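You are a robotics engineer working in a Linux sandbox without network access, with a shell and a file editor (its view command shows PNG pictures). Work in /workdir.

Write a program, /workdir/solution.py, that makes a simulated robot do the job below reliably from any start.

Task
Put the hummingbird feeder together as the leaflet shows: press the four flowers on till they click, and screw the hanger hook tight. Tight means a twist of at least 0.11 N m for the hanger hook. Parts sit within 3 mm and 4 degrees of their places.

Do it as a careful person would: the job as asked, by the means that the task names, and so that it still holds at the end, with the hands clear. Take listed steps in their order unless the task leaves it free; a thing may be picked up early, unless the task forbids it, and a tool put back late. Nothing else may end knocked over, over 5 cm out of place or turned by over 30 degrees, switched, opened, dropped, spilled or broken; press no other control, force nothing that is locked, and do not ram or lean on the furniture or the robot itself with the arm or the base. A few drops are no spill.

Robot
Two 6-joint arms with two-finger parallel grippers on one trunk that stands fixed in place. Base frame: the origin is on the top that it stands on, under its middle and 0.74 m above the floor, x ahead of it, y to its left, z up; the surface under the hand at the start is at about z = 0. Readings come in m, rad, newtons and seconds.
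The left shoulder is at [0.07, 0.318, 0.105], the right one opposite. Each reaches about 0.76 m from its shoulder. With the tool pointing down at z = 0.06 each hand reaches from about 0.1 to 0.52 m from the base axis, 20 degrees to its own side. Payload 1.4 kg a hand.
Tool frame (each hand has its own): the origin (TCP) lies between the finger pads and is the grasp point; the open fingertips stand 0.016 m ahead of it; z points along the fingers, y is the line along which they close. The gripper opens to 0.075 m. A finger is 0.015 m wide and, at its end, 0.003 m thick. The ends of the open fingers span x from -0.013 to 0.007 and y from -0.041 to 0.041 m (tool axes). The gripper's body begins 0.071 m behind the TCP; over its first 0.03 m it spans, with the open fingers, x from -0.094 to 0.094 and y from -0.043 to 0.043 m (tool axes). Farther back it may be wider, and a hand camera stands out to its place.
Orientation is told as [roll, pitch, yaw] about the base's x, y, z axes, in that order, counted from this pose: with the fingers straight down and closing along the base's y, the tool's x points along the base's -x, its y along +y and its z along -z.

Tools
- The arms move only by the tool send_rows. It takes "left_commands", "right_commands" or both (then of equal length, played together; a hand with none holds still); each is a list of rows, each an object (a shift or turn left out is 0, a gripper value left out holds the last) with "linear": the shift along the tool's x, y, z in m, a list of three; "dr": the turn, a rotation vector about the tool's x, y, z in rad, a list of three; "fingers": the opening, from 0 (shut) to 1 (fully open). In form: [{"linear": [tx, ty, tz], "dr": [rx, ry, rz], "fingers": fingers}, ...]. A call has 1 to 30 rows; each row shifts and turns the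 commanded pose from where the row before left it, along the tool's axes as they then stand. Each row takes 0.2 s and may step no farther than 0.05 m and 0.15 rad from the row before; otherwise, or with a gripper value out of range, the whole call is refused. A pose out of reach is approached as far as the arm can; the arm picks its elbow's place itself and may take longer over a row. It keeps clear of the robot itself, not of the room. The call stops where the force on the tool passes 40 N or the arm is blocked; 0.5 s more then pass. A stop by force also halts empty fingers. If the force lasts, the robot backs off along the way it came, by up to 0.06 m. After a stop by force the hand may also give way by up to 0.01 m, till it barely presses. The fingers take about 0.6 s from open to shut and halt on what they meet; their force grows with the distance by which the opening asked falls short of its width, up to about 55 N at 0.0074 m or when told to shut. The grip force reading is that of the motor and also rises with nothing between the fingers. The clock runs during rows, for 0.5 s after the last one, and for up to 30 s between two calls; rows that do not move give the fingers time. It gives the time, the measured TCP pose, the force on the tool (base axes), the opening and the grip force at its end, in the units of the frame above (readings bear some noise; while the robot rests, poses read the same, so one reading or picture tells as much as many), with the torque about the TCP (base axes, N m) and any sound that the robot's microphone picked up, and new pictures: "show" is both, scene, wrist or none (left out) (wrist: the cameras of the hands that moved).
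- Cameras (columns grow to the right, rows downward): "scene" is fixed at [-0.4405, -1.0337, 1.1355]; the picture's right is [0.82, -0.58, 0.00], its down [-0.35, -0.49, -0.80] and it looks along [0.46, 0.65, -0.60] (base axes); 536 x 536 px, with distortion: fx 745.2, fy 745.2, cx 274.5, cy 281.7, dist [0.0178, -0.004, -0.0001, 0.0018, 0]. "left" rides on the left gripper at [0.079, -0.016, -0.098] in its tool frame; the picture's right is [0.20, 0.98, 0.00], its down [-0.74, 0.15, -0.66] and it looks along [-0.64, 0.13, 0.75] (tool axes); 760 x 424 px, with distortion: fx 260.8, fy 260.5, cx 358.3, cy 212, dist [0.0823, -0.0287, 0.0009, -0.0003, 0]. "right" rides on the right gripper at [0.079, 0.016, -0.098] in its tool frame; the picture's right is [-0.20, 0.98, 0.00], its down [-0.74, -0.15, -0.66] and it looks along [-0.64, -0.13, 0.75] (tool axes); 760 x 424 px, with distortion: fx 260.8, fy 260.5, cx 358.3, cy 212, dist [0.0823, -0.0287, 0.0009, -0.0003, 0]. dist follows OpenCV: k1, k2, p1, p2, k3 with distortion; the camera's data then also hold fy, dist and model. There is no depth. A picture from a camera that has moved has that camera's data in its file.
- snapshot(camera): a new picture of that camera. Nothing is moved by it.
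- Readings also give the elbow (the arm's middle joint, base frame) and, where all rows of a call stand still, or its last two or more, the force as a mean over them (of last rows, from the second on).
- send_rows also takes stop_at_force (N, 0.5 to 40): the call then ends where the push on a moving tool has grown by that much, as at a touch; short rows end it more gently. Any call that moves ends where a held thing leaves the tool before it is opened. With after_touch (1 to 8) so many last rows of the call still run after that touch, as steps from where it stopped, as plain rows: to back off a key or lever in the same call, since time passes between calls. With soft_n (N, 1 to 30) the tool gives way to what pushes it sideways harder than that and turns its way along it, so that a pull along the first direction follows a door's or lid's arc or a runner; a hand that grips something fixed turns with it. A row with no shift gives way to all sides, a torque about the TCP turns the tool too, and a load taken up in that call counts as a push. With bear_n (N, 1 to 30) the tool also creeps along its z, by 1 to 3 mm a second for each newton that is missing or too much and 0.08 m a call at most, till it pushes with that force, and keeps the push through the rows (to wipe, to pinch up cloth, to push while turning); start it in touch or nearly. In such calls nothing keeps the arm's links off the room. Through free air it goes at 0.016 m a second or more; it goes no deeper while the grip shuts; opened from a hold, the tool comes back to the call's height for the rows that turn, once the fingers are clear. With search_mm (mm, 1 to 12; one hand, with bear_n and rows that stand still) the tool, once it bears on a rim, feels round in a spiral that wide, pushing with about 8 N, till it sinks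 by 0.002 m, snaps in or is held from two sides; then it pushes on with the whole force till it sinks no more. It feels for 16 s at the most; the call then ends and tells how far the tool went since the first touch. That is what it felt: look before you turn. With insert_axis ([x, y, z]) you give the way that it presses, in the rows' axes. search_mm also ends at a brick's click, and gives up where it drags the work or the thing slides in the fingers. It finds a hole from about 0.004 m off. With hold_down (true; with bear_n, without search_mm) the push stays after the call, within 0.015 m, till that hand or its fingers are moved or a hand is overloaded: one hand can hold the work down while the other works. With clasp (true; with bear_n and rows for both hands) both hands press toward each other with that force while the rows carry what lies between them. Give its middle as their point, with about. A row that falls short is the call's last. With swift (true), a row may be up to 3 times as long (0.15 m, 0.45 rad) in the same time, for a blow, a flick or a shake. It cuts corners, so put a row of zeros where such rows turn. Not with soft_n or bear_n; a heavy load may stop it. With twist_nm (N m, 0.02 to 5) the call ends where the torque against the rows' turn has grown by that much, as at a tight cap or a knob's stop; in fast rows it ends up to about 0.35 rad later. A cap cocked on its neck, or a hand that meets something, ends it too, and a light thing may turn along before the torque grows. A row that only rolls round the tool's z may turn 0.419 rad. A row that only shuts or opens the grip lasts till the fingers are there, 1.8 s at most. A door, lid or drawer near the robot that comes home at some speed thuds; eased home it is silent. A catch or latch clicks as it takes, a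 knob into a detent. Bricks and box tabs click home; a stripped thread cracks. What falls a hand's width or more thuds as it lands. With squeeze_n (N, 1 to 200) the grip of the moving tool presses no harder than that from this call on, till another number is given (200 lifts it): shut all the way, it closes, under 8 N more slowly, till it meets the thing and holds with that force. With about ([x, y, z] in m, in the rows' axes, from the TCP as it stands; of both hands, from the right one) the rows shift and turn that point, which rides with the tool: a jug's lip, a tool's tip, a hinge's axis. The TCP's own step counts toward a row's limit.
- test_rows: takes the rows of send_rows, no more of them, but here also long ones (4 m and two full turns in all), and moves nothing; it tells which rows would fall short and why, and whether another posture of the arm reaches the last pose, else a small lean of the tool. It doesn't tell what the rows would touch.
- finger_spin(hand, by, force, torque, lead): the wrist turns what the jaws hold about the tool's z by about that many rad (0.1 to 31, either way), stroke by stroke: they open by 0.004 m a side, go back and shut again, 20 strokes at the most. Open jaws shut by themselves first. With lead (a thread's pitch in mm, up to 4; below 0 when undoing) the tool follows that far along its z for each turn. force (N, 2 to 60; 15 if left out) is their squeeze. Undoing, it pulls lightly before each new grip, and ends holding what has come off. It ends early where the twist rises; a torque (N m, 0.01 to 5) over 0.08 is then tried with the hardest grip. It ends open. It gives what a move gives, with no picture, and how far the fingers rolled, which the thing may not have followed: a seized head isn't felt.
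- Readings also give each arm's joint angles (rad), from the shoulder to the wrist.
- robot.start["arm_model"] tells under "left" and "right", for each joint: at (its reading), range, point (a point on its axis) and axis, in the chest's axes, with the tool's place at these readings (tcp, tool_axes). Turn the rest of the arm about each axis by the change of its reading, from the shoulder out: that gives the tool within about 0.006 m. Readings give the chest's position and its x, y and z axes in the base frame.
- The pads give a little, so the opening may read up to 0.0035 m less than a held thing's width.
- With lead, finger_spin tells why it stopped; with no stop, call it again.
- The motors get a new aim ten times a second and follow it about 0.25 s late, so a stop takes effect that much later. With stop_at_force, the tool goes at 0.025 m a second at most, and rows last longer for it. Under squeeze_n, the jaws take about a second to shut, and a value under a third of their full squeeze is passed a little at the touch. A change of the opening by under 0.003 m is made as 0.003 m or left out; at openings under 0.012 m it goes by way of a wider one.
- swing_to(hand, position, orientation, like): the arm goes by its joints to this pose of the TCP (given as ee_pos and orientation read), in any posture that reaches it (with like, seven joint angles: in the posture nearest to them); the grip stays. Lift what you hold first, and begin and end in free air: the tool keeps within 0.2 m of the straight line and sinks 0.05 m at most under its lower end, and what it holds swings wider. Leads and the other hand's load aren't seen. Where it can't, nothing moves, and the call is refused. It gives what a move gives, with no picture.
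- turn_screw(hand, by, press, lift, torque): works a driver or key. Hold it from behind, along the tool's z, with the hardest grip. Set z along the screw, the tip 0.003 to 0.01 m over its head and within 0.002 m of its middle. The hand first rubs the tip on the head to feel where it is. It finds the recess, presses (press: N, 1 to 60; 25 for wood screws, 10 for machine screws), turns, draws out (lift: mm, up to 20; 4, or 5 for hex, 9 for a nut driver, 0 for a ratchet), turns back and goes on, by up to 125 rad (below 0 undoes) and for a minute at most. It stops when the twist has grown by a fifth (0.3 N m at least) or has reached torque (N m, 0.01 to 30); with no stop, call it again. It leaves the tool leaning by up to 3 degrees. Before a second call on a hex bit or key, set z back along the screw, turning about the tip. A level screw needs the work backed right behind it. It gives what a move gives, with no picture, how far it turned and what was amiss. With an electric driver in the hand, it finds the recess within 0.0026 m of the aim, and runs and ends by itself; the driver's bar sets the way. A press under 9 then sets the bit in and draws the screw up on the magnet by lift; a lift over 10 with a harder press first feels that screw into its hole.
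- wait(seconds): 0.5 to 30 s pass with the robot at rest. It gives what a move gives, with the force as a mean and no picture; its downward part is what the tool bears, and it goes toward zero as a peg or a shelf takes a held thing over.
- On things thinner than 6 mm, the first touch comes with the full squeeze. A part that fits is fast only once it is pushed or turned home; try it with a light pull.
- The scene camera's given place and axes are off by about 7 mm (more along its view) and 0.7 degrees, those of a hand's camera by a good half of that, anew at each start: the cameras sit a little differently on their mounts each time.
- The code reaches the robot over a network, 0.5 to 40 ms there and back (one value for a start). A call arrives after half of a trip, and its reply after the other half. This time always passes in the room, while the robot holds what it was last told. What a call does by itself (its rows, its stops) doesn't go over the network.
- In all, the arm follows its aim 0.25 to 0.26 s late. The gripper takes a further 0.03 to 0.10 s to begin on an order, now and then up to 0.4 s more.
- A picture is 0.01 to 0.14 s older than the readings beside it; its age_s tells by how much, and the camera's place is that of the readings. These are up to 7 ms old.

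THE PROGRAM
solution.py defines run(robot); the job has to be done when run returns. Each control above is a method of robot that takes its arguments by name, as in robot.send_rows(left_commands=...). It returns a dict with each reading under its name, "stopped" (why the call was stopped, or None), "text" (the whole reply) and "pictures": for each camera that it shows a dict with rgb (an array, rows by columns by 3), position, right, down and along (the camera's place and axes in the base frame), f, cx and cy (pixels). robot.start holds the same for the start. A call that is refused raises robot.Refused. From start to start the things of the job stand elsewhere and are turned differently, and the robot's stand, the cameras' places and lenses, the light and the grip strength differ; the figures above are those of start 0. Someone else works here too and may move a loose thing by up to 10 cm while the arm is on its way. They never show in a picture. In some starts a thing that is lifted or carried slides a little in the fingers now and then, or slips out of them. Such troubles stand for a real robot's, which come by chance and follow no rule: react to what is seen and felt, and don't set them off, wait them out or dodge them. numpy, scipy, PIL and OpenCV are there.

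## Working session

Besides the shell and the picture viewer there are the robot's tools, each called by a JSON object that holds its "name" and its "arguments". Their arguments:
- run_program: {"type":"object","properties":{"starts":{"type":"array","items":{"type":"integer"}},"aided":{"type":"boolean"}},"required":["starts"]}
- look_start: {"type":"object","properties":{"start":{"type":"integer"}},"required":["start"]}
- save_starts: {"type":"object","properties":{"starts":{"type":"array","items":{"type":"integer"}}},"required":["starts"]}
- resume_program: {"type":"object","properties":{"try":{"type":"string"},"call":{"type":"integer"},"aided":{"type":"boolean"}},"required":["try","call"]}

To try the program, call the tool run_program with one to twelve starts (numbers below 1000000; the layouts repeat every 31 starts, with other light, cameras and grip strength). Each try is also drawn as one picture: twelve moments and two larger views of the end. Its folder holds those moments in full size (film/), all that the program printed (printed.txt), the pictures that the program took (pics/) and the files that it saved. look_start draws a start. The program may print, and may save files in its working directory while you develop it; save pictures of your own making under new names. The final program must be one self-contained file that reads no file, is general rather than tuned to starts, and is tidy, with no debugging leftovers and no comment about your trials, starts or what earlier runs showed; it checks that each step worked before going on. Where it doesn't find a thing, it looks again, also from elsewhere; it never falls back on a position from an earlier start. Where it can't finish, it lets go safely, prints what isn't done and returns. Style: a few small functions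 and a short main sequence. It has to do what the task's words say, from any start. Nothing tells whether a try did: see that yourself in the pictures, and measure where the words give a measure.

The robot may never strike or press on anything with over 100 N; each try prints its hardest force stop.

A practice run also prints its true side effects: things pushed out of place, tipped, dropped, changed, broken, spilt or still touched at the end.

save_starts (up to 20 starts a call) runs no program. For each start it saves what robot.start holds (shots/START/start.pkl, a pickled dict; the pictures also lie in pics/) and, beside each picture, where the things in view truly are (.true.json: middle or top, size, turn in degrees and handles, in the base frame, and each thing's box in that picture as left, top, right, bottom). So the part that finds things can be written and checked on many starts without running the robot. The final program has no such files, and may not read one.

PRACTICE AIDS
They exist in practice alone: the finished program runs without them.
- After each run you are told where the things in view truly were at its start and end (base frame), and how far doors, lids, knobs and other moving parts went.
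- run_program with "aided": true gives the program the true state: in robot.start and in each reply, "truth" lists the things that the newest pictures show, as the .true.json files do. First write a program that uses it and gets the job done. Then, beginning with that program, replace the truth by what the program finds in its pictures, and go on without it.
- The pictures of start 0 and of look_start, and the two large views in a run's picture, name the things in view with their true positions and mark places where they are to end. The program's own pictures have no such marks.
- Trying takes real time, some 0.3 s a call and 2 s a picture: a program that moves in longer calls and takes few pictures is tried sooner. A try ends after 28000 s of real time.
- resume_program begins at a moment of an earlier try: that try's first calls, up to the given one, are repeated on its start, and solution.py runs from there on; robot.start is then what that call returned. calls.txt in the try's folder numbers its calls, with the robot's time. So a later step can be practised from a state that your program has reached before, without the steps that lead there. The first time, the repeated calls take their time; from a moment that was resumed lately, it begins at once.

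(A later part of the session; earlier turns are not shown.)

```bash
cd /workdir && cat src/g_task.py src/h_screw.py
```

```text
# ---------------------------------------------------------------- picking and placing

NUDGES = [.001 * max(k - 1, 0) ** .5 * heading(2.4 * k) for k in range(18)]


def inspect(arm, view):
    """Find the load, which may have slid down, in a view and hide it there; returns how well it matches."""
    shape, tool = arm.load.shape, arm.tool
    doubt = spread(tool, (.003, .002, .0015), [.003] * 3 if shape in (FLOWER, MOAT, STANDING) else (.03, .06, .03))
    fits = [view.locate(shape, raised(tool @ arm.held, -slid), doubt, None if shape in (FLOWER, HOOK) else (0,))
            for slid in (0, .008, .016)]
    seen = max(fits, key=lambda seen: seen.share + .13 * (seen is fits[0]))
    print('   held', round(seen.share, 2), (1000 * gap(arm.held, arm.mount @ seen.frame)).round(1))  # DEV
    keep(view, 'held%.0f' % (100 * seen.share))  # DEV
    if seen.share > .4:
        arm.held = arm.mount @ seen.frame
    view.hidden = arm.screen(arm.cargo())
    return seen.share


def glance(arm):
    """A view from the hand, in which a load is checked."""
    view = View(arm)
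    if arm.load:
        if not arm.holds():
            raise Slip(f'the {arm.load.shape.name} slipped')
        inspect(arm, view)
    return view


def outlooks(bench, arm, part, tool):
    """Views of a part from several vantages near a tool pose."""
    for joints in filter(arm.allows, bench.vantages(arm, part, tool)):
        with suppress(Stop):
            bench.travel(arm, joints, opening=None if arm.load else .075)
            yield glance(arm)


def look(bench, arm, part, tool):
    """Find a part from near a tool pose; the hook together with the ring, on which it may lie."""
    view = None
    for view in outlooks(bench, arm, part, tool):
        for other in bench.parts:
            if part.shape is HOOK and other.shape is RING:
                bench.spot(other, view)
        if bench.spot(part, view):
            return view
    if view is None:
        raise Trouble(f'there is no way to look at the {part.shape.name}')
    bench.missed.append((part.shape, part.pose))
    raise Trouble(f'the {part.shape.name} is not where it was')


def lower(arm, tool, beyond=.004, step=.01, lag=.0055):
    """Lower the tool in steps to a little beyond a pose, or till it lags; returns by how much it misses the pose."""
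    drift, start = np.zeros(3), gap(tool, arm.tool)[2]
    for height in np.linspace(start, -beyond, 2 + int(max(start + beyond, 0) / step))[1:]:
        bias = arm.bias
        with suppress(Stop):
            arm.move(pose(height * UP - drift) @ tool, .3)
        miss = gap(raised(tool, height), arm.tool)[:3]
        tell(arm, 'down %.0f' % (1000 * height), raised(tool, height))  # DEV
        if miss[2] > .002:
            arm.bias = bias
        if miss[2] > lag:
            break
        drift += miss * [.4, .4, 0]
    return miss + height * UP


def approach(arm, grasp, grip):
    """Bring the open fingers down round a part; if they do not get there, that posture is barred."""
    joints = arm.reach(grasp)
    with suppress(Stop):
        arm.move(raised(grasp, .04), opening=grip.gape)
        if lower(arm, grasp, 0, .017)[2] < .004 or lower(arm, grasp, .003, lag=.013)[2] < .011:
            return True
        arm.move(raised(grasp, HOVER))
    arm.barred.append(joints)
    return False


def seize(arm, part, grasp, grip):
    """Shut the fingers on a part and lift it; tells whether it came along."""
    arm.hold = grip
    arm.grip(0)
    tell(arm, 'shut', grasp, part)  # DEV
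    if arm.holds():
        tool, skew = arm.tool, wrap(bearing(arm.tool[:, 1]) + rad(90) - bearing(part.pose[:, 2]), np.pi)
        place = turned(part.pose, skew, apply(tool, PADS)) if part.shape is HOOK else part.pose
        arm.load, arm.held, arm.source, part.track = part, inv(tool) @ place, tool, []
        arm.move(raised(grasp, .02), .4)
        if inspect(arm, View(arm)) < .3:
            lower(arm, tool, 0)
            arm.load = None
    if not arm.load:
        arm.grip(grip.gape)
    arm.move(raised(grasp, HOVER))
    return arm.load is part


def feasible(bench, part, planner):
    """The planner's first plan whose postures the arm can take."""
    for _ in range(40):
        plan = planner()
        if plan.arm is None:
            break
        print(' take', part.shape.name, plan.arm.hand, 'cost %.2f pitch %.0f' % (plan.cost, np.degrees(plan.pitch)), plan.arm.reach(plan.grasp).round(2), plan.grip.gape)  # DEV
        bench.make_way(plan.arm)
        if all(map(plan.arm.allows, plan.arm.reach(np.array([plan.grasp, raised(plan.grasp, HOVER), plan.release])))):
            return plan
    raise Trouble(f'the {part.shape.name} is out of reach')


def take(bench, part, planner):
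    """Pick a part up as the planner says, after a close look at it; returns the plan."""
    for leeway in np.linspace(.01, .04, 8):
        plan = feasible(bench, part, planner)
        look(bench, plan.arm, part, raised(plan.grasp, HOVER))
        tools = [tool for grip, tools in grasps(part, plan.pitch) if grip is plan.grip for tool in tools]
        grasp = min(tools, key=lambda tool: apart(tool, plan.grasp))
        if apart(grasp, plan.grasp) < leeway:
            if approach(plan.arm, grasp, plan.grip) and seize(plan.arm, part, grasp, plan.grip):
                return plan
            part.failed += (plan.grip,)
    raise Trouble(f'there is no way to take the {part.shape.name}')


def let_go(arm, rise):
    part, arm.load = arm.load, None
    arm.grip(max(arm.hold.gape, part.shape.grip.gape))
    part.pose = arm.tool @ arm.held
    arm.move(raised(arm.tool, rise))


def set_down(bench, arm, release):
    """Carry the load to a place on the table, given by the tool's pose there."""
    part = arm.load
    bench.travel(arm, arm.reach(raised(release, HOVER)))
    glance(arm)
    if part.shape.name == HOOK.name:
        part.shape = STANDING if (arm.tool @ arm.held)[2, 2] > .7 else HOOK
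    lower(arm, grounded(part.shape, arm.tool @ arm.held) @ inv(arm.held), .003, .017)
    let_go(arm, HOVER + .05 * (part.shape is STANDING))
    part.pose = grounded(part.shape, part.pose)


def shift(bench, part):
    """Move a part to a better place on the table."""
    plan = take(bench, part, lambda: bench.plan_shift(part))
    set_down(bench, plan.arm, plan.release)


def fetch(bench, part, planner):
    """Pick a part up as the planner says, after moving it nearer if need be."""
    for bearable in (1, 2.5, 6):
        if planner().cost < max(bearable, .8 * bench.plan_shift(part).cost + .8):
            break
        shift(bench, part)
    return take(bench, part, planner)


def stand(bench, hook):
    """Stand the lying hook up on the table, so that it can be taken from above."""
    plan = fetch(bench, hook, lambda: bench.plan_shift(hook, stand=True))
    set_down(bench, plan.arm, plan.release)


def fouls(part, other, reach):
    """Whether a part comes this near to the middle of the bands of a ring round the other."""
    return (abs(norm((part.points() - other.pose[:3, 3])[:, :2], axis=1) - .083) < reach).any()


def make_room(bench):
    """Move the hook off the ring, what lies where the ring is to go, and the feeder if it stands badly."""
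    feeder, loose = bench.feeder, [part for part in bench.parts[1:] if part.shape is not RING]
    for ring in [part for part in bench.parts if part.shape is RING]:
        for part in loose:
            if fouls(part, feeder, .022) or part.shape is HOOK and fouls(part, ring, .011):
                shift(bench, part)
    trouble = min(map(bench.awkward, bench.arms)) + 10 * any(fouls(part, feeder, .018) for part in loose)
    if not bench.fitted:
        trouble += 200 * bench.clutter[norm(GRID - feeder.pose[:3, 3], axis=2) < RING.radius].max()
    print(' awkward %.1f' % trouble)  # DEV
    if trouble > 1.5 and len(bench.fitted) <= KIT.index(MOAT) and bench.plan_shift(feeder).cost < min(trouble, 10):
        shift(bench, feeder)


# ---------------------------------------------------------------- putting parts on the feeder

TWIRL = np.linspace(.1, .7, 7)       # the hook's first turn, in rad


def upright(frame, on):
    """The pose at the origin of another and along its z that is otherwise turned like this one."""
    return on @ spun(2 * np.arctan2(*Rotation.from_matrix(on[:3, :3].T @ frame[:3, :3]).as_quat()[2:]))


def press(arm):
    """Press down ever harder, till something clicks."""
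    joints, aim, tool, clicks = arm.joints, arm.aim, arm.tool, arm.clicks
    with suppress(Stop):
        for force in (10, 16, 21, 26):
            arm.send(np.linspace(arm.aim, arm.strain(joints, force), 4)[1:], rest=2)
            tell(arm, 'press %d' % force, tool)  # DEV
            push = norm(arm.reply[arm.hand + '_contact_force'])
            if arm.clicks > clicks or norm(gap(tool, arm.tool)[:3]) > .01 or push > 31:
                break
        arm.send(np.linspace(arm.aim, aim, 4)[1:])


def seats(bench, shape):
    """The free places for a part, in the feeder's frame."""
    places = [rim.mean(0)[:2] for rim in ports(bench.fitted)] if shape is FLOWER else [(0, 0)]
    return [pose((*place, shape.seat[0])) for place in places]


def sight(bench, arm):
    """Look at the load over the feeder; returns where it is from the feeder's foot."""
    bench.spot(bench.feeder, glance(arm), .004)
    return apply(inv(bench.feeder.pose), (arm.tool @ arm.held)[:3, 3])


def start_thread(bench, arm):
    """Give the held hook a first turn on the rod; tells whether a light pull then takes the feeder along."""
    feeder, offset = bench.feeder, sight(bench, arm)
    print('   offset', (1000 * offset).round(1))  # DEV
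    if norm(offset[:2]) > .004:
        return False
    axis = (arm.tool @ arm.held)[:3, 3]
    path = arm.reach(np.array([raised(turned(arm.tool, -angle, axis), -.002) for angle in TWIRL]))
    arm.follow(path[arm.margin(path) > .1], .6)
    sight(bench, arm)
    tool = arm.tool
    tell(arm, 'turned', tool)  # DEV
    arm.move(raised(tool, .012), .4)
    view = glance(arm)
    seen = max((view.locate(feeder.shape, guess, on_table(feeder.shape, .003, .003), (0,))
                for guess in (feeder.pose, arm.tool @ inv(tool) @ feeder.pose)), key=lambda seen: seen.share)
    rise = gap(feeder.pose, seen.pose())[2]
    tell(arm, 'pulled %.1f rise %.1f share %.2f' % (1000 * gap(tool, arm.tool)[2], 1000 * rise, seen.share), tool)  # DEV
    if rise < gap(tool, arm.tool)[2] / 2:
        return False
    lower(arm, tool, .002)
    return True


def goes_on(bench, arm, tool, leeway):
    """Lower the load onto its seat; tells whether it is on, and by how much the tool misses its pose."""
    clicks, miss = arm.clicks, lower(arm, tool)
    if arm.load.shape is STANDING:
        return start_thread(bench, arm), miss
    if arm.load.shape is FLOWER:
        if miss[2] < leeway:
            press(arm)
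        return arm.clicks > clicks, miss
    return miss[2] < .0055 and norm(miss[:2]) < .005, miss


def offer(bench, part):
    """Fetch a part and put it on its seat; returns the arm, which still holds it, and the seat."""
    def planner():
        goals = np.concatenate([feeder.pose @ seat @ SPINS for seat in seats(bench, part.shape)])
        return bench.plan(part, goals, TIP + CLEAR - floor, lean=4)

    def goal(height):
        return upright(plan.release @ arm.held, feeder.pose @ raised(seat, height - floor)) @ inv(arm.held)

    feeder, (floor, entry) = bench.feeder, part.shape.seat
    plan = fetch(bench, part, planner)
    arm = plan.arm
    seat = min(seats(bench, part.shape), key=lambda seat: norm((feeder.pose @ seat - plan.release @ arm.held)[:3, 3]))
    for nudges, leeway in zip(np.reshape(NUDGES, (3, -1, 3)), (.004, .0055, .007)):
        look(bench, arm, feeder, goal(TIP + CLEAR))
        arm.move(goal(TIP + CLEAR))
        drift = np.zeros(3)
        for nudge in nudges:
            arm.move(pose(nudge - drift) @ goal(entry + .014), .4)
            sight(bench, arm)
            done, miss = goes_on(bench, arm, pose(nudge - drift) @ goal(floor), leeway)
            if done:
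                return arm, seat
            drift += (miss - drift) * [.5, .5, 0]
            arm.move(raised(arm.tool, .008), .4)
        arm.move(goal(TIP + CLEAR), .4)
    raise Trouble(f'the {part.shape.name} does not go on')


def confirm(bench, arm, part, seat):
    """See that a part sits on its seat, from several sides if need be; returns the view that shows it."""
    feeder, doubt = bench.feeder, spread(np.eye(4), (.002, .002, .003), [.03] * 3)
    feeder.track = []
    arm.grip(.075)
    for view in chain([View(arm)], outlooks(bench, arm, feeder, arm.tool)):
        if part.shape not in (RING, COVER):
            bench.spot(feeder, view, .008)
        seen = view.locate(part.shape, upright(part.pose, feeder.pose @ seat), doubt, (0,))
        keep(view, 'placed')  # DEV
        place = seen.pose()
        print('   placed', part.shape.name, round(seen.share, 2), (1000 * (place - feeder.pose @ seat)[:3, 3]).round(1), 'tilt', np.degrees(place[:2, 2]).round(1))  # DEV
        if seen.share > .4 and norm(gap(feeder.pose @ seat, place)[:3]) < .008 and norm(place[:2, 2]) < rad(6):
            part.pose = place
            return view
    raise Trouble(f'the {part.shape.name} does not sit right')


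def fit_on(bench, shape):
    """Put the next part on the feeder."""
    part = bench.part(shape, *[STANDING] * (shape is HOOK))
    if part.shape is HOOK:
        stand(bench, part)
    arm, seat = offer(bench, part)
    let_go(arm, max(HOVER, TIP + .01 - shape.seat[0]))
    view = confirm(bench, arm, part, seat)
    bench.join(part, seat)
    bench.spot(bench.feeder, view, .004)
    tell(arm, 'done', arm.tool, part)  # DEV


# ---------------------------------------------------------------- screwing the hook tight

PITCH, RUN = .001, 7        # the thread's pitch, and the half turns for which it runs free
TIGHT = .23                 # N m beyond the wrist's friction; twice what is asked


def roll(arm, posture):
    """Roll the hand with the hook's loop between its fingers; the loop may knock about in them."""
    for _ in range(5):
        try:
            return arm.follow([posture], rest=2)
        except Slip:
            pass


def tighten(arm, force, friction):
    """Hold the feeder down by the hook's top and roll on in small steps; tells whether the hook is tight."""
    lower(arm, raised(arm.tool, -.006), .008, .004)
    aim = arm.strain(arm.joints, force, ROLL)
    arm.send(np.linspace(arm.aim, np.r_[aim[:5], arm.aim[5]], 4)[1:])
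    for angle in np.arange(-arm.side * arm.joints[5], SWEEP + SLACK + .1, .09):
        try:
            arm.send([np.r_[aim[:5], -arm.side * angle]], rest=2)
        except Slip:
            print('   slip')  # DEV
            continue
        tell(arm, 'roll %.2f twist %.2f' % (angle, arm.twist()), arm.tool)  # DEV
        if arm.twist() > friction + TIGHT:
            return True
    return False


def screw(bench):
    """Turn the hook by its loop, half a turn at a time, till it is tight."""
    def crown(stroke):
        return apply(feeder.pose, (HOOK.seat[0] + CROWN + .006 - PITCH * min(stroke, RUN + 1) / 2) * UP)

    def beside(height):
        return pinch(crown(0), bearing(crown(0) - arm.base), rad(30), crown(0)[2] + height)

    feeder, arm, frictions = bench.feeder, min(bench.arms, key=bench.awkward), []
    bench.make_way(arm)
    view = look(bench, arm, feeder, beside(.005))
    seen = view.locate(STANDING, feeder.pose @ bench.fitted[-1][1], spread(np.eye(4), [.002] * 3, [.01] * 3))
    keep(view, 'loop')  # DEV
    print('   loop', round(seen.quality, 2), np.degrees(bearing(seen.pose()[:, 0])).round())  # DEV
    arm.move(beside(.005))
    arm.move(beside(-.04))
    arm.follow(astride(arm, crown(0), [0]), .5)
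    start = wrap(bearing(arm.tool[:, 0]) - bearing(seen.pose()[:, 0]), np.pi)
    for stroke in range(RUN + 8):
        first, last = astride(arm, crown(stroke), [start, SWEEP + SLACK])
        arm.follow([first])
        arm.grip(.013)
        arm.grip(.002)
        tell(arm, 'stroke %d' % stroke, arm.model(first)[0])  # DEV
        if stroke <= RUN:
            roll(arm, last)
            frictions.append(arm.twist())
            tell(arm, 'rolled %.2f' % arm.twist(), arm.model(last)[0])  # DEV
        else:
            bench.tight = tighten(arm, min(2 * stroke + 2, 26), np.median(frictions))
            roll(arm, astride(arm, crown(stroke), [-arm.side * arm.joints[5] - .12])[0])
        arm.grip(.075)
        if bench.tight:
            break
        bench.spot(feeder, View(arm))
        save(arm.robot, 's%d' % stroke, bench)  # DEV
        start = -SWEEP
    arm.follow(astride(arm, crown(0), [0]))
    arm.follow([arm.reach(beside(-.04))], .5)
    arm.move(beside(.02))
    if not bench.tight:
        raise Trouble('the hook does not get tight')


# ---------------------------------------------------------------- the job

ATTEMPTS = 5        # at any one stage of the job


def withdraw(bench):
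    """Put back what a hand still holds, and draw the arms back."""
    for arm in bench.arms:
        arm.barred = []
        if arm.load and arm.holds():
            set_down(bench, arm, arm.source)
        arm.load = None
        if abs(arm.joints - REST).max() > .2:
            arm.grip(.075)
            bench.travel(arm, REST)


def assemble(bench):
    """Look over the table, and do what is still to be done."""
    bench.survey()
    save(bench.robot, 'p%d' % len(bench.fitted), bench, report=True)  # DEV
    for shape in KIT[len(bench.fitted):]:
        make_room(bench)
        fit_on(bench, shape)
        save(bench.robot, 'p%d' % len(bench.fitted), bench)  # DEV
    screw(bench)


def attempt(step, bench):
    """Take a step; tells whether it worked."""
    try:
        step(bench)
    except Exception as trouble:
        isinstance(trouble, (Trouble, bench.robot.Refused)) or __import__('traceback').print_exc(file=__import__('sys').stdout)  # DEV
        print(f'Trouble: {trouble}.')
        save(bench.robot, 'trouble', bench)  # DEV
        return False
    return True


def run(robot):
    bench, stages = Bench(robot), []
    while stages.count(len(bench.fitted)) < ATTEMPTS:
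        attempt(assemble, bench)
        any(attempt(withdraw, bench) for _ in range(3))
        if bench.tight:
            return print('The feeder is put together.')
        stages.append(len(bench.fitted))
    undone = [f'fitting the {shape.name}' for shape in KIT[len(bench.fitted):]] + ['screwing the hook tight']
    print('Not done:', ', '.join(undone))
```

```bash
cd /workdir && cat src/a_geo.py src/b_shape.py src/c_view.py
```

```text
from contextlib import suppress
from copy import copy
from dataclasses import dataclass, replace
from functools import cached_property, lru_cache
from itertools import chain, product

import cv2
import numpy as np
from scipy.linalg import block_diag
from scipy.spatial.transform import Rotation

norm, inv, rad = np.linalg.norm, np.linalg.inv, np.radians
UP = np.array([0., 0., 1.])
DOWN = np.diag([-1., 1., -1.])


# ---------------------------------------------------------------- poses (4 x 4 matrices)

def rot(vector):
    return cv2.Rodrigues(np.array(vector, float))[0]


def rotvec(matrix):
    return Rotation.from_matrix(matrix).as_rotvec()


def pose(place=(0, 0, 0), axes=np.eye(3)):
    result = np.eye(4)
    result[:3, :3], result[:3, 3] = axes, place
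    return result


def moved(start, step):
    """The pose shifted by step[:3] and turned about its own origin by step[3:]."""
    return pose(start[:3, 3] + step[:3], rot(step[3:]) @ start[:3, :3])


def gap(start, end):
    """The step that takes one pose to the other."""
    return np.r_[end[:3, 3] - start[:3, 3], rotvec(end[:3, :3] @ start[:3, :3].T)]


def apart(one, other):
    """How much two poses differ, with a turn counted at a lever of 0.1 m."""
    return norm(gap(one, other) * np.repeat([1, .1], 3))


def raised(start, height):
    return pose(height * UP) @ start


def spun(angle):
    return pose(axes=rot(angle * UP))


def turned(start, angle, about):
    """The pose turned about the upright through a place."""
    return pose(about) @ spun(angle) @ pose(-about) @ start


def apply(frame, points):
    """Points given in a frame, or in each of several frames, as seen from outside it."""
    return points @ frame[..., :3, :3].swapaxes(-1, -2) + (frame[:, None] if frame.ndim > 2 else frame)[..., :3, 3]


def from_bar(points, start, end):
    """How far points lie from the straight bar between two places."""
    way, bar = points - start, np.subtract(end, start)
    return norm(way - np.clip((way * bar).sum(-1) / (bar * bar).sum(-1), 0, 1)[..., None] * bar, axis=-1)


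def heading(angle):
    return np.array([np.cos(angle), np.sin(angle), 0])


def bearing(vector):
    return np.arctan2(vector[1], vector[0])


def wrap(angle, period=2 * np.pi):
    return (angle + period / 2) % period - period / 2


# ---------------------------------------------------------------- shapes (given in mm, as convex pieces)

def lathe(*profile, at=(0, 0), corners=32):
    turns = np.arange(corners) * 2 * np.pi / corners
    return np.concatenate([np.c_[at[0] + r * np.cos(turns), at[1] + r * np.sin(turns), np.full(corners, z)]
                           for r, z in profile]) / 1000


def band(inner, outer, low, high):
    cuts = lathe((inner, low), (outer, low), (inner, high), (outer, high), corners=64).reshape(4, -1, 3)
    return [np.r_[cuts[:, k - 1], cuts[:, k]] for k in range(64)]


def box(xs, ys, zs):
    return np.array([[x, y, z] for x in xs for y in ys for z in zs]) / 1000


def around(piece, count):
    return [piece @ rot(2 * np.pi * k / count * UP).T for k in range(count)]


def wire(radius, path):
    ball = lathe((.7 * radius, -.7 * radius), (radius, 0), (.7 * radius, .7 * radius), corners=8)
    return [np.r_[ball + a, ball + b] for a, b in zip(path, path[1:])]


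def lifted(pieces, height):
    return [piece + height * UP for piece in pieces]


def jaws(opening):
    """Both fingers, from cuts along the tool's z: front edge, outer face, back edge, inner face."""
    cuts = [np.array([[front, 0, z], [front, outer, z], [back, inner, z]]) / 1000 + [0, opening / 2, 0]
            for z, front, outer, back, inner in FINGER]
    return [np.r_[a, b] * [1, side, 1] for a, b in zip(cuts, cuts[1:]) for side in (1, -1)]


@lru_cache
def hand(side, *openings):
    """Points all over the left (1) or right (-1) hand: fingers at these openings, palm, camera and wrist."""
    blocks = [box(np.linspace(-100, 7, 6), np.linspace(-75, 75, 7), (-67, -95)),
              box((50, 80, 105), side * np.array([-40, -16, 10]), (-85, -115)),
              box((-85, -44, 0), (-40, 0, 40), (-130, -180))]
    return np.unique(np.concatenate(sum(map(jaws, openings), blocks)), axis=0)


@dataclass
class Grip:
    tips: float         # the height of the fingertips
    width: float
    gape: float         # the gap of the open fingers
    toll: float = 0


@dataclass(eq=False)
class Shape:
    name: str
    layers: list            # (colour or None, pieces); each layer hides those after it
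    holes: list = ()        # rims of dark holes
    turns: tuple = (0,)     # turns about its axis, in degrees, from which a fit is started
    radius: float = 0
    vague: float = .003     # the share by which its size may seem to differ
    least: int = 25         # the fewest points of its outline that tell it from other things
    sign: tuple = ()        # to search by: colour, its contrast, inner and outer radius, heights
    grip: Grip = None
    seat: tuple = ()        # its height on the feeder, and the height at which it may first touch

    @property
    def pieces(self):
        return [piece for _, pieces in self.layers for piece in pieces]


FINGER = [(16, 6.4, 2.5, -5.4, .1), (12, 6.3, 3.5, -9, 0), (2, 6.3, 5.2, -18.1, .15), (-11, 6.5, 7.4, -29.8, .9),
          (-25, 6.6, 13, -42.5, 1.7), (-40, 6.6, 19.3, -56.1, 2.7), (-71, 6.6, 32, -84, 4.6)]
PALM = box((7, -90), (-80, 80), (-45, -90))
LEDGE, RIM, BRIM, FLAT, HUB, PEG, TIP, CROWN = .018, .04, .0353, .0109, .0285, .0182, .096, .117
BANDS = band(93, 98, 0, 10.5) + band(68.2, 72, 0, 10.3)
LID = [lathe((72, 0), (72, 8.7), (69.5, 10.9), corners=64), lathe((16, 10), (16, 27.5), (15, 28.5))]
LID += around(lathe((5, 10), (5, 18.2), at=(47.6, 0), corners=12), 4)
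PORTS = around(lathe((1.75, 18.2), at=(47.6, 0), corners=12), 4)
ROD = [lathe((4.7, 2.3), (4.7, 88.7)), lathe((2.8, 85), (2.8, 95), (2, 96))]
CUP = [lathe((23, 0), (24.6, 1.8), (25.7, 21.4), (24.8, 22.4)), lathe((9.5, 20), (9.5, 25.5))]
NUT = [lathe((7.8, 0), (7.8, 15)), lathe((8, 11.5), (12.4, 13), (12.4, 26), (2, 30.5))]
LOOP = [(.0133 * np.cos(a), 0, .1018 + .0133 * np.sin(a)) for a in np.linspace(-.8, 3.73, 10)]

DISH = Shape('nectar dish', [('yellow', ROD),
                             ('pale', [lathe((62, 0), (67, 15), corners=64),
                                       lathe((72.5, 14.4), (72.5, 18), corners=64),
                                       lathe((67.3, 18), (67.3, 40), corners=64)])],
             radius=.0725, sign=('yellow', .2, 0, .005, (.02, .045, .07)), grip=Grip(.065, .0095, .04))
RING = Shape('perch ring', [('red', BANDS + around(box((70, 94), (-3, 3), (2.4, 8.3)), 8))], turns=range(0, 45, 9),
             radius=.098, sign=('red', .33, .068, .098, (.006,)), grip=Grip(.002, .0045, .021), seat=(LEDGE, RIM))
COVER = Shape('feeder cover', [('red', LID)], [lathe((5.7, 28.5), corners=12)] + PORTS, turns=range(0, 90, 10),
              radius=.072, sign=('red', .33, 0, .072, (.008,)), grip=Grip(.0135, .0325, .052), seat=(BRIM, TIP))
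FLOWER = Shape('feeder flower', [('yellow', [lathe((8.85, 0), (8.85, 12))]
                                  + around(lathe((6.55, 14.8), (6.55, 15.8), at=(9.4, 0)), 5))],
               [lathe((1.7, 11.5), corners=12)], turns=range(0, 72, 18),
               radius=.015, vague=.008, sign=('yellow', .33, 0, .015, (.012,)), grip=Grip(.004, .028, .05),
               seat=(BRIM + FLAT, BRIM + PEG))
MOAT = Shape('ant moat', [('green', CUP)], [lathe((5.7, 25.5), corners=12)],
             radius=.0255, vague=.015, sign=('green', .33, 0, .026, (.013,)), grip=Grip(.007, .05, .075),
             seat=(BRIM + HUB, TIP))
HOOK = Shape('hanger hook', [('yellow', NUT + wire(1.75, [(0, 0, .025), (0, 0, .0845)] + LOOP))],
             turns=range(0, 360, 30), radius=.016, least=90, sign=('yellow', .2, 0, .013, (.014,)),
             grip=Grip(.003, .003, .024), seat=(TIP - .002, TIP))
STANDING = replace(HOOK, sign=('yellow', .2, 0, .012, (.012, .024)), grip=Grip(.079, .003, .045))


def ports(fitted):
    """The rims of the cover's ports that have no flower yet; fitted holds each part's shape and pose on the dish."""
    rims = [apply(seat, port) for shape, seat in fitted if shape is COVER for port in PORTS]
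    flowers = [seat[:2, 3] for shape, seat in fitted if shape is FLOWER]
    return [rim for rim in rims if all(norm(rim[0, :2] - at) > .02 for at in flowers)]


def assembly(fitted):
    """The feeder's shape with these parts on the dish."""
    def placed(kind):
        return [apply(seat, piece) for shape, seat in fitted if shape is kind for piece in shape.pieces]

    covered = bool(placed(COVER))
    floor = max([0] + [piece[:, 2].max() for piece in placed(COVER) + placed(MOAT)])
    rod = [np.maximum(piece, (-1, -1, floor)) for piece in ROD if piece[:, 2].max() > floor]
    layers = [(None, placed(STANDING)[2:]), ('yellow', placed(STANDING)[:2] or rod), ('green', placed(MOAT)),
              ('yellow', placed(FLOWER)), ('red', placed(COVER) + lifted(BANDS, LEDGE) if covered else placed(RING))]
    return Shape('feeder', [layer for layer in layers if layer[1]], ports(fitted), sorted(range(-40, 50, 10), key=abs),
                 radius=RING.radius, sign=('red', .3, 0 if covered else .068, .098, (.028,)), grip=DISH.grip)


# ---------------------------------------------------------------- pictures

SWELL = .5      # pixels by which blur may move an outline


@dataclass
class Fit:
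    frame: np.ndarray           # the pose in the camera's frame
    share: float                # how much of the outline lies on edges
    holes: int                  # how many holes lie on dark spots
    information: np.ndarray     # what the picture alone tells of the pose
    pull: np.ndarray            # how hard it pulls the pose away from the guess


def sample(image, pixels):
    """Values at pixel places given as rows x columns x 2; NaN outside the picture."""
    return cv2.remap(image, pixels.astype(np.float32), None, cv2.INTER_LINEAR,
                     borderMode=cv2.BORDER_CONSTANT, borderValue=(np.nan,) * 4)


def grown(mask, pixels):
    return cv2.dilate(mask, np.ones((2 * pixels + 1,) * 2, np.uint8))


class Picture:
    """A hand camera's picture, to which shapes can be fitted."""

    def __init__(self, data):
        self.data, self.lens = data, data['dist']
        self.focus, self.centre = np.array([data['f'], data['fy']]), np.array([data['cx'], data['cy']])

    @property
    @lru_cache(2)
    def maps(self):
        """The smoothed picture, and how much each pixel has of each part's colour."""
        rgb = cv2.GaussianBlur(self.data['rgb'].astype(np.float32), (0, 0), .7)
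        log = np.log(cv2.GaussianBlur(rgb, (0, 0), .7) + 12)
        red, blue = log[..., 0] - log[..., 1], log[..., 2] - log[..., 1]
        return dict(rgb=rgb, red=np.minimum(red + .8 * blue, .45), green=np.minimum(-2 * red, .2),
                    yellow=np.minimum(-blue, .8), pale=np.minimum(2 * (blue - red), 0), dark=-log[..., 0])

    def project(self, points):
        """Pixels of points given in the camera's frame."""
        flat = points[..., :2] / np.maximum(points[..., 2:], 1e-3)
        x, y = flat[..., 0], flat[..., 1]
        r2 = np.minimum(x * x + y * y, 3)
        k1, k2, p1, p2 = self.lens[:4]
        skew = np.stack([2 * p1 * x * y + p2 * (r2 + 2 * x * x), p1 * (r2 + 2 * y * y) + 2 * p2 * x * y], -1)
        return (flat * (1 + k1 * r2 + k2 * r2 * r2)[..., None] + skew) * self.focus + self.centre

    def paint(self, pieces, frame):
        """The mask of convex pieces that stand at a pose in the camera's frame, and their edges."""
        mask, edges, first = np.zeros(self.data['rgb'].shape[:2], np.uint8), [np.zeros((0, 2), int)], 0
        points = apply(frame, np.concatenate(pieces))
        pixels = self.project(points).astype(np.float32)
        for piece in pieces:
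            ahead = first + np.flatnonzero(points[first:first + len(piece), 2] > .01)
            first += len(piece)
            if len(ahead) > 2:
                hull = ahead[cv2.convexHull(pixels[ahead], returnPoints=False)[:, 0]]
                cv2.fillConvexPoly(mask, np.round(pixels[hull] * 16).astype(np.int32), 1, 8, 4)
                edges.append(np.array([hull, hull[np.arange(1 - len(hull), 1)]]).T)
        return mask.astype(np.float32), np.concatenate(edges), pixels

    def outline(self, pieces, frame, hidden):
        """Points along the visible outline of the pieces, their pixels and outward normals, and the mask."""
        mask, edges, pixels = self.paint(pieces, frame)
        along = pixels[edges[:, 1]] - pixels[edges[:, 0]]
        length = np.clip(norm(along, axis=1), 1e-6, 500).astype(float)
        ends = np.r_[0, np.cumsum(length)]
        at = np.arange(1, ends[-1] - .1, 2 + ends[-1] / 5000)
        k = np.searchsorted(ends, at) - 1
        share = ((at - ends[k]) / length[k])[:, None]
        corners = np.concatenate(pieces)
        points = corners[edges[k, 0]] * (1 - share) + corners[edges[k, 1]] * share
        pixels, normals = self.project(apply(frame, points)), along[k, ::-1] * [1, -1] / length[k, None]
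        if not len(k):
            return points, pixels, normals, mask
        outside = sample(mask + hidden, pixels[:, None] + np.array([[1.7], [3]]) * normals[:, None])
        seen = (outside < .5).all(1) & (sample(hidden, pixels[:, None])[:, 0] < .5)
        self.dev = edges[k][seen], share[seen]  # DEV
        return points[seen], pixels[seen], normals[seen], mask

    def edges(self, colour, pixels, normals, reach):
        """How far along each normal the colour ends; NaN where it does not end within reach."""
        steps = np.arange(-reach - 1.5, reach + 1.6, .5)
        lines = pixels[:, None] + steps[:, None] * normals[:, None]
        beside = normals[:, None, ::-1] * [1, -1]
        level = sum(sample(self.maps[colour], lines + side * beside) for side in (-1, 0, 1)) / 3
        fall = np.maximum(np.nan_to_num(level[:, :-4] - level[:, 4:]), 0)
        found = fall.max(1) > .06
        fall = np.sqrt(fall) * np.exp(-(steps[2:-2] / max(reach, 4)) ** 2 / 3)
        if reach <= 2:
            rgb = np.nan_to_num(sum(sample(self.maps['rgb'], lines + side * beside) for side in (-1, 0, 1)))
            level = (rgb * (rgb[:, :1] - rgb[:, -1:])).sum(2)
            fall = fall * (level[:, :-4] - level[:, 4:])
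        k = fall[:, 1:-1].argmax(1) + 1
        before, peak, after = (fall[np.arange(len(k)), k + i] for i in (-1, 0, 1))
        fine = np.clip((before - after) / np.minimum(before - 2 * peak + after, -1e-9), -2, 2) / 4
        return np.where(found, steps[2:-2][k] + fine, np.nan)

    def spot(self, rim, reach):
        """The shift in pixels that brings a hole's rim onto a dark spot; NaN if there is none."""
        steps = np.linspace(-reach, reach, 21)
        shifts = np.stack(np.meshgrid(steps, steps), -1).reshape(-1, 1, 2)
        spokes = rim - rim.mean(0)
        margin = spokes * (.2 + 1 / norm(spokes, axis=1, keepdims=True))
        inner, outer = (sample(self.maps['dark'], rim + shifts + side * margin) for side in (-1, 1))
        score = np.nan_to_num((inner - outer).mean(1) + (inner.min(1) - outer.max(1)))
        return shifts[score.argmax(), 0] if score.max() > .15 else np.full(2, np.nan)

    def match(self, shape, frame, hidden, reach):
        """How far the picture's features lie from a shape's, and how a step of its pose moves them.

        The slope's last two columns are for blur, which swells the outline, and for an error in size.
        """
        rows = [np.zeros((0, 9))]
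        for hole in shape.holes:
            rim = self.project(apply(frame, hole))
            if (sample(hidden, rim[None]) < .5).all() and np.ptp(rim, axis=0).max() > 3:
                middle = [hole.mean(0)] * 2
                found = np.c_[middle, np.eye(2), self.spot(rim, reach), self.project(apply(frame, middle)), [0, 0]]
                rows.append(np.tile(found, (8, 1)))
        for colour, pieces in shape.layers:
            points, pixels, normals, mask = self.outline(pieces, frame, hidden)
            hidden = hidden + grown(mask, 2)
            if colour and len(points):
                off = self.edges(colour, pixels, normals, reach)
                rows.append(np.c_[points, normals, off, pixels, np.ones(len(off))])
        rows = np.concatenate(rows)
        self.dev_rows = rows  # DEV
        arms = rows[:, :3] @ frame[:3, :3].T
        nudged = self.project((arms + frame[:3, 3])[:, None] + 1e-5 * np.eye(3))
        slope = ((nudged - rows[:, None, 6:8]) * rows[:, None, 3:5]).sum(2) / 1e-5
        return rows[:, 5], np.c_[slope, np.cross(arms, slope), rows[:, 8], (arms * slope).sum(1)]

    def fit(self, shape, guess, doubt, hidden, reaches, start=None):
        """Fit a shape's pose in the camera's frame; doubt is the covariance of the guess."""
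        frame = guess if start is None else start
        prior = block_diag(inv(doubt), SWELL ** -2, shape.vague ** -2)
        for reach in reaches:
            off, slope = self.match(shape, frame, hidden, reach)
            total, found = len(off), np.isfinite(off)
            if found.sum() < 12:
                return Fit(guess, 0, 0, np.zeros((6, 6)), np.zeros(6))
            off, slope, step, drift = off[found], slope[found], np.zeros(8), np.r_[gap(guess, frame), 0, 0]
            for scale in reach * np.array([1, .6, .4, .3, .25, .25]):
                weight = 1 / (1 + ((off - slope @ step) / scale) ** 2) / (scale ** 2 * (2 + total / 40))
                told = slope.T @ (weight[:, None] * slope)
                step = np.linalg.solve(told + prior, slope.T @ (weight * off) - prior @ drift)
            frame = moved(frame, step[:6])
        self.dev_swell = step[6]  # DEV
        close = np.abs(off - slope @ step) < 1
        share, holes = close.sum() / max(total, shape.least), (close & (slope[:, 6] == 0)).sum() // 16
        told = told[:6, :6] - told[:6, 6:] @ inv((told + prior)[6:, 6:]) @ told[6:, :6]
        return Fit(frame, share, holes, told, inv(doubt) @ gap(guess, frame))
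```

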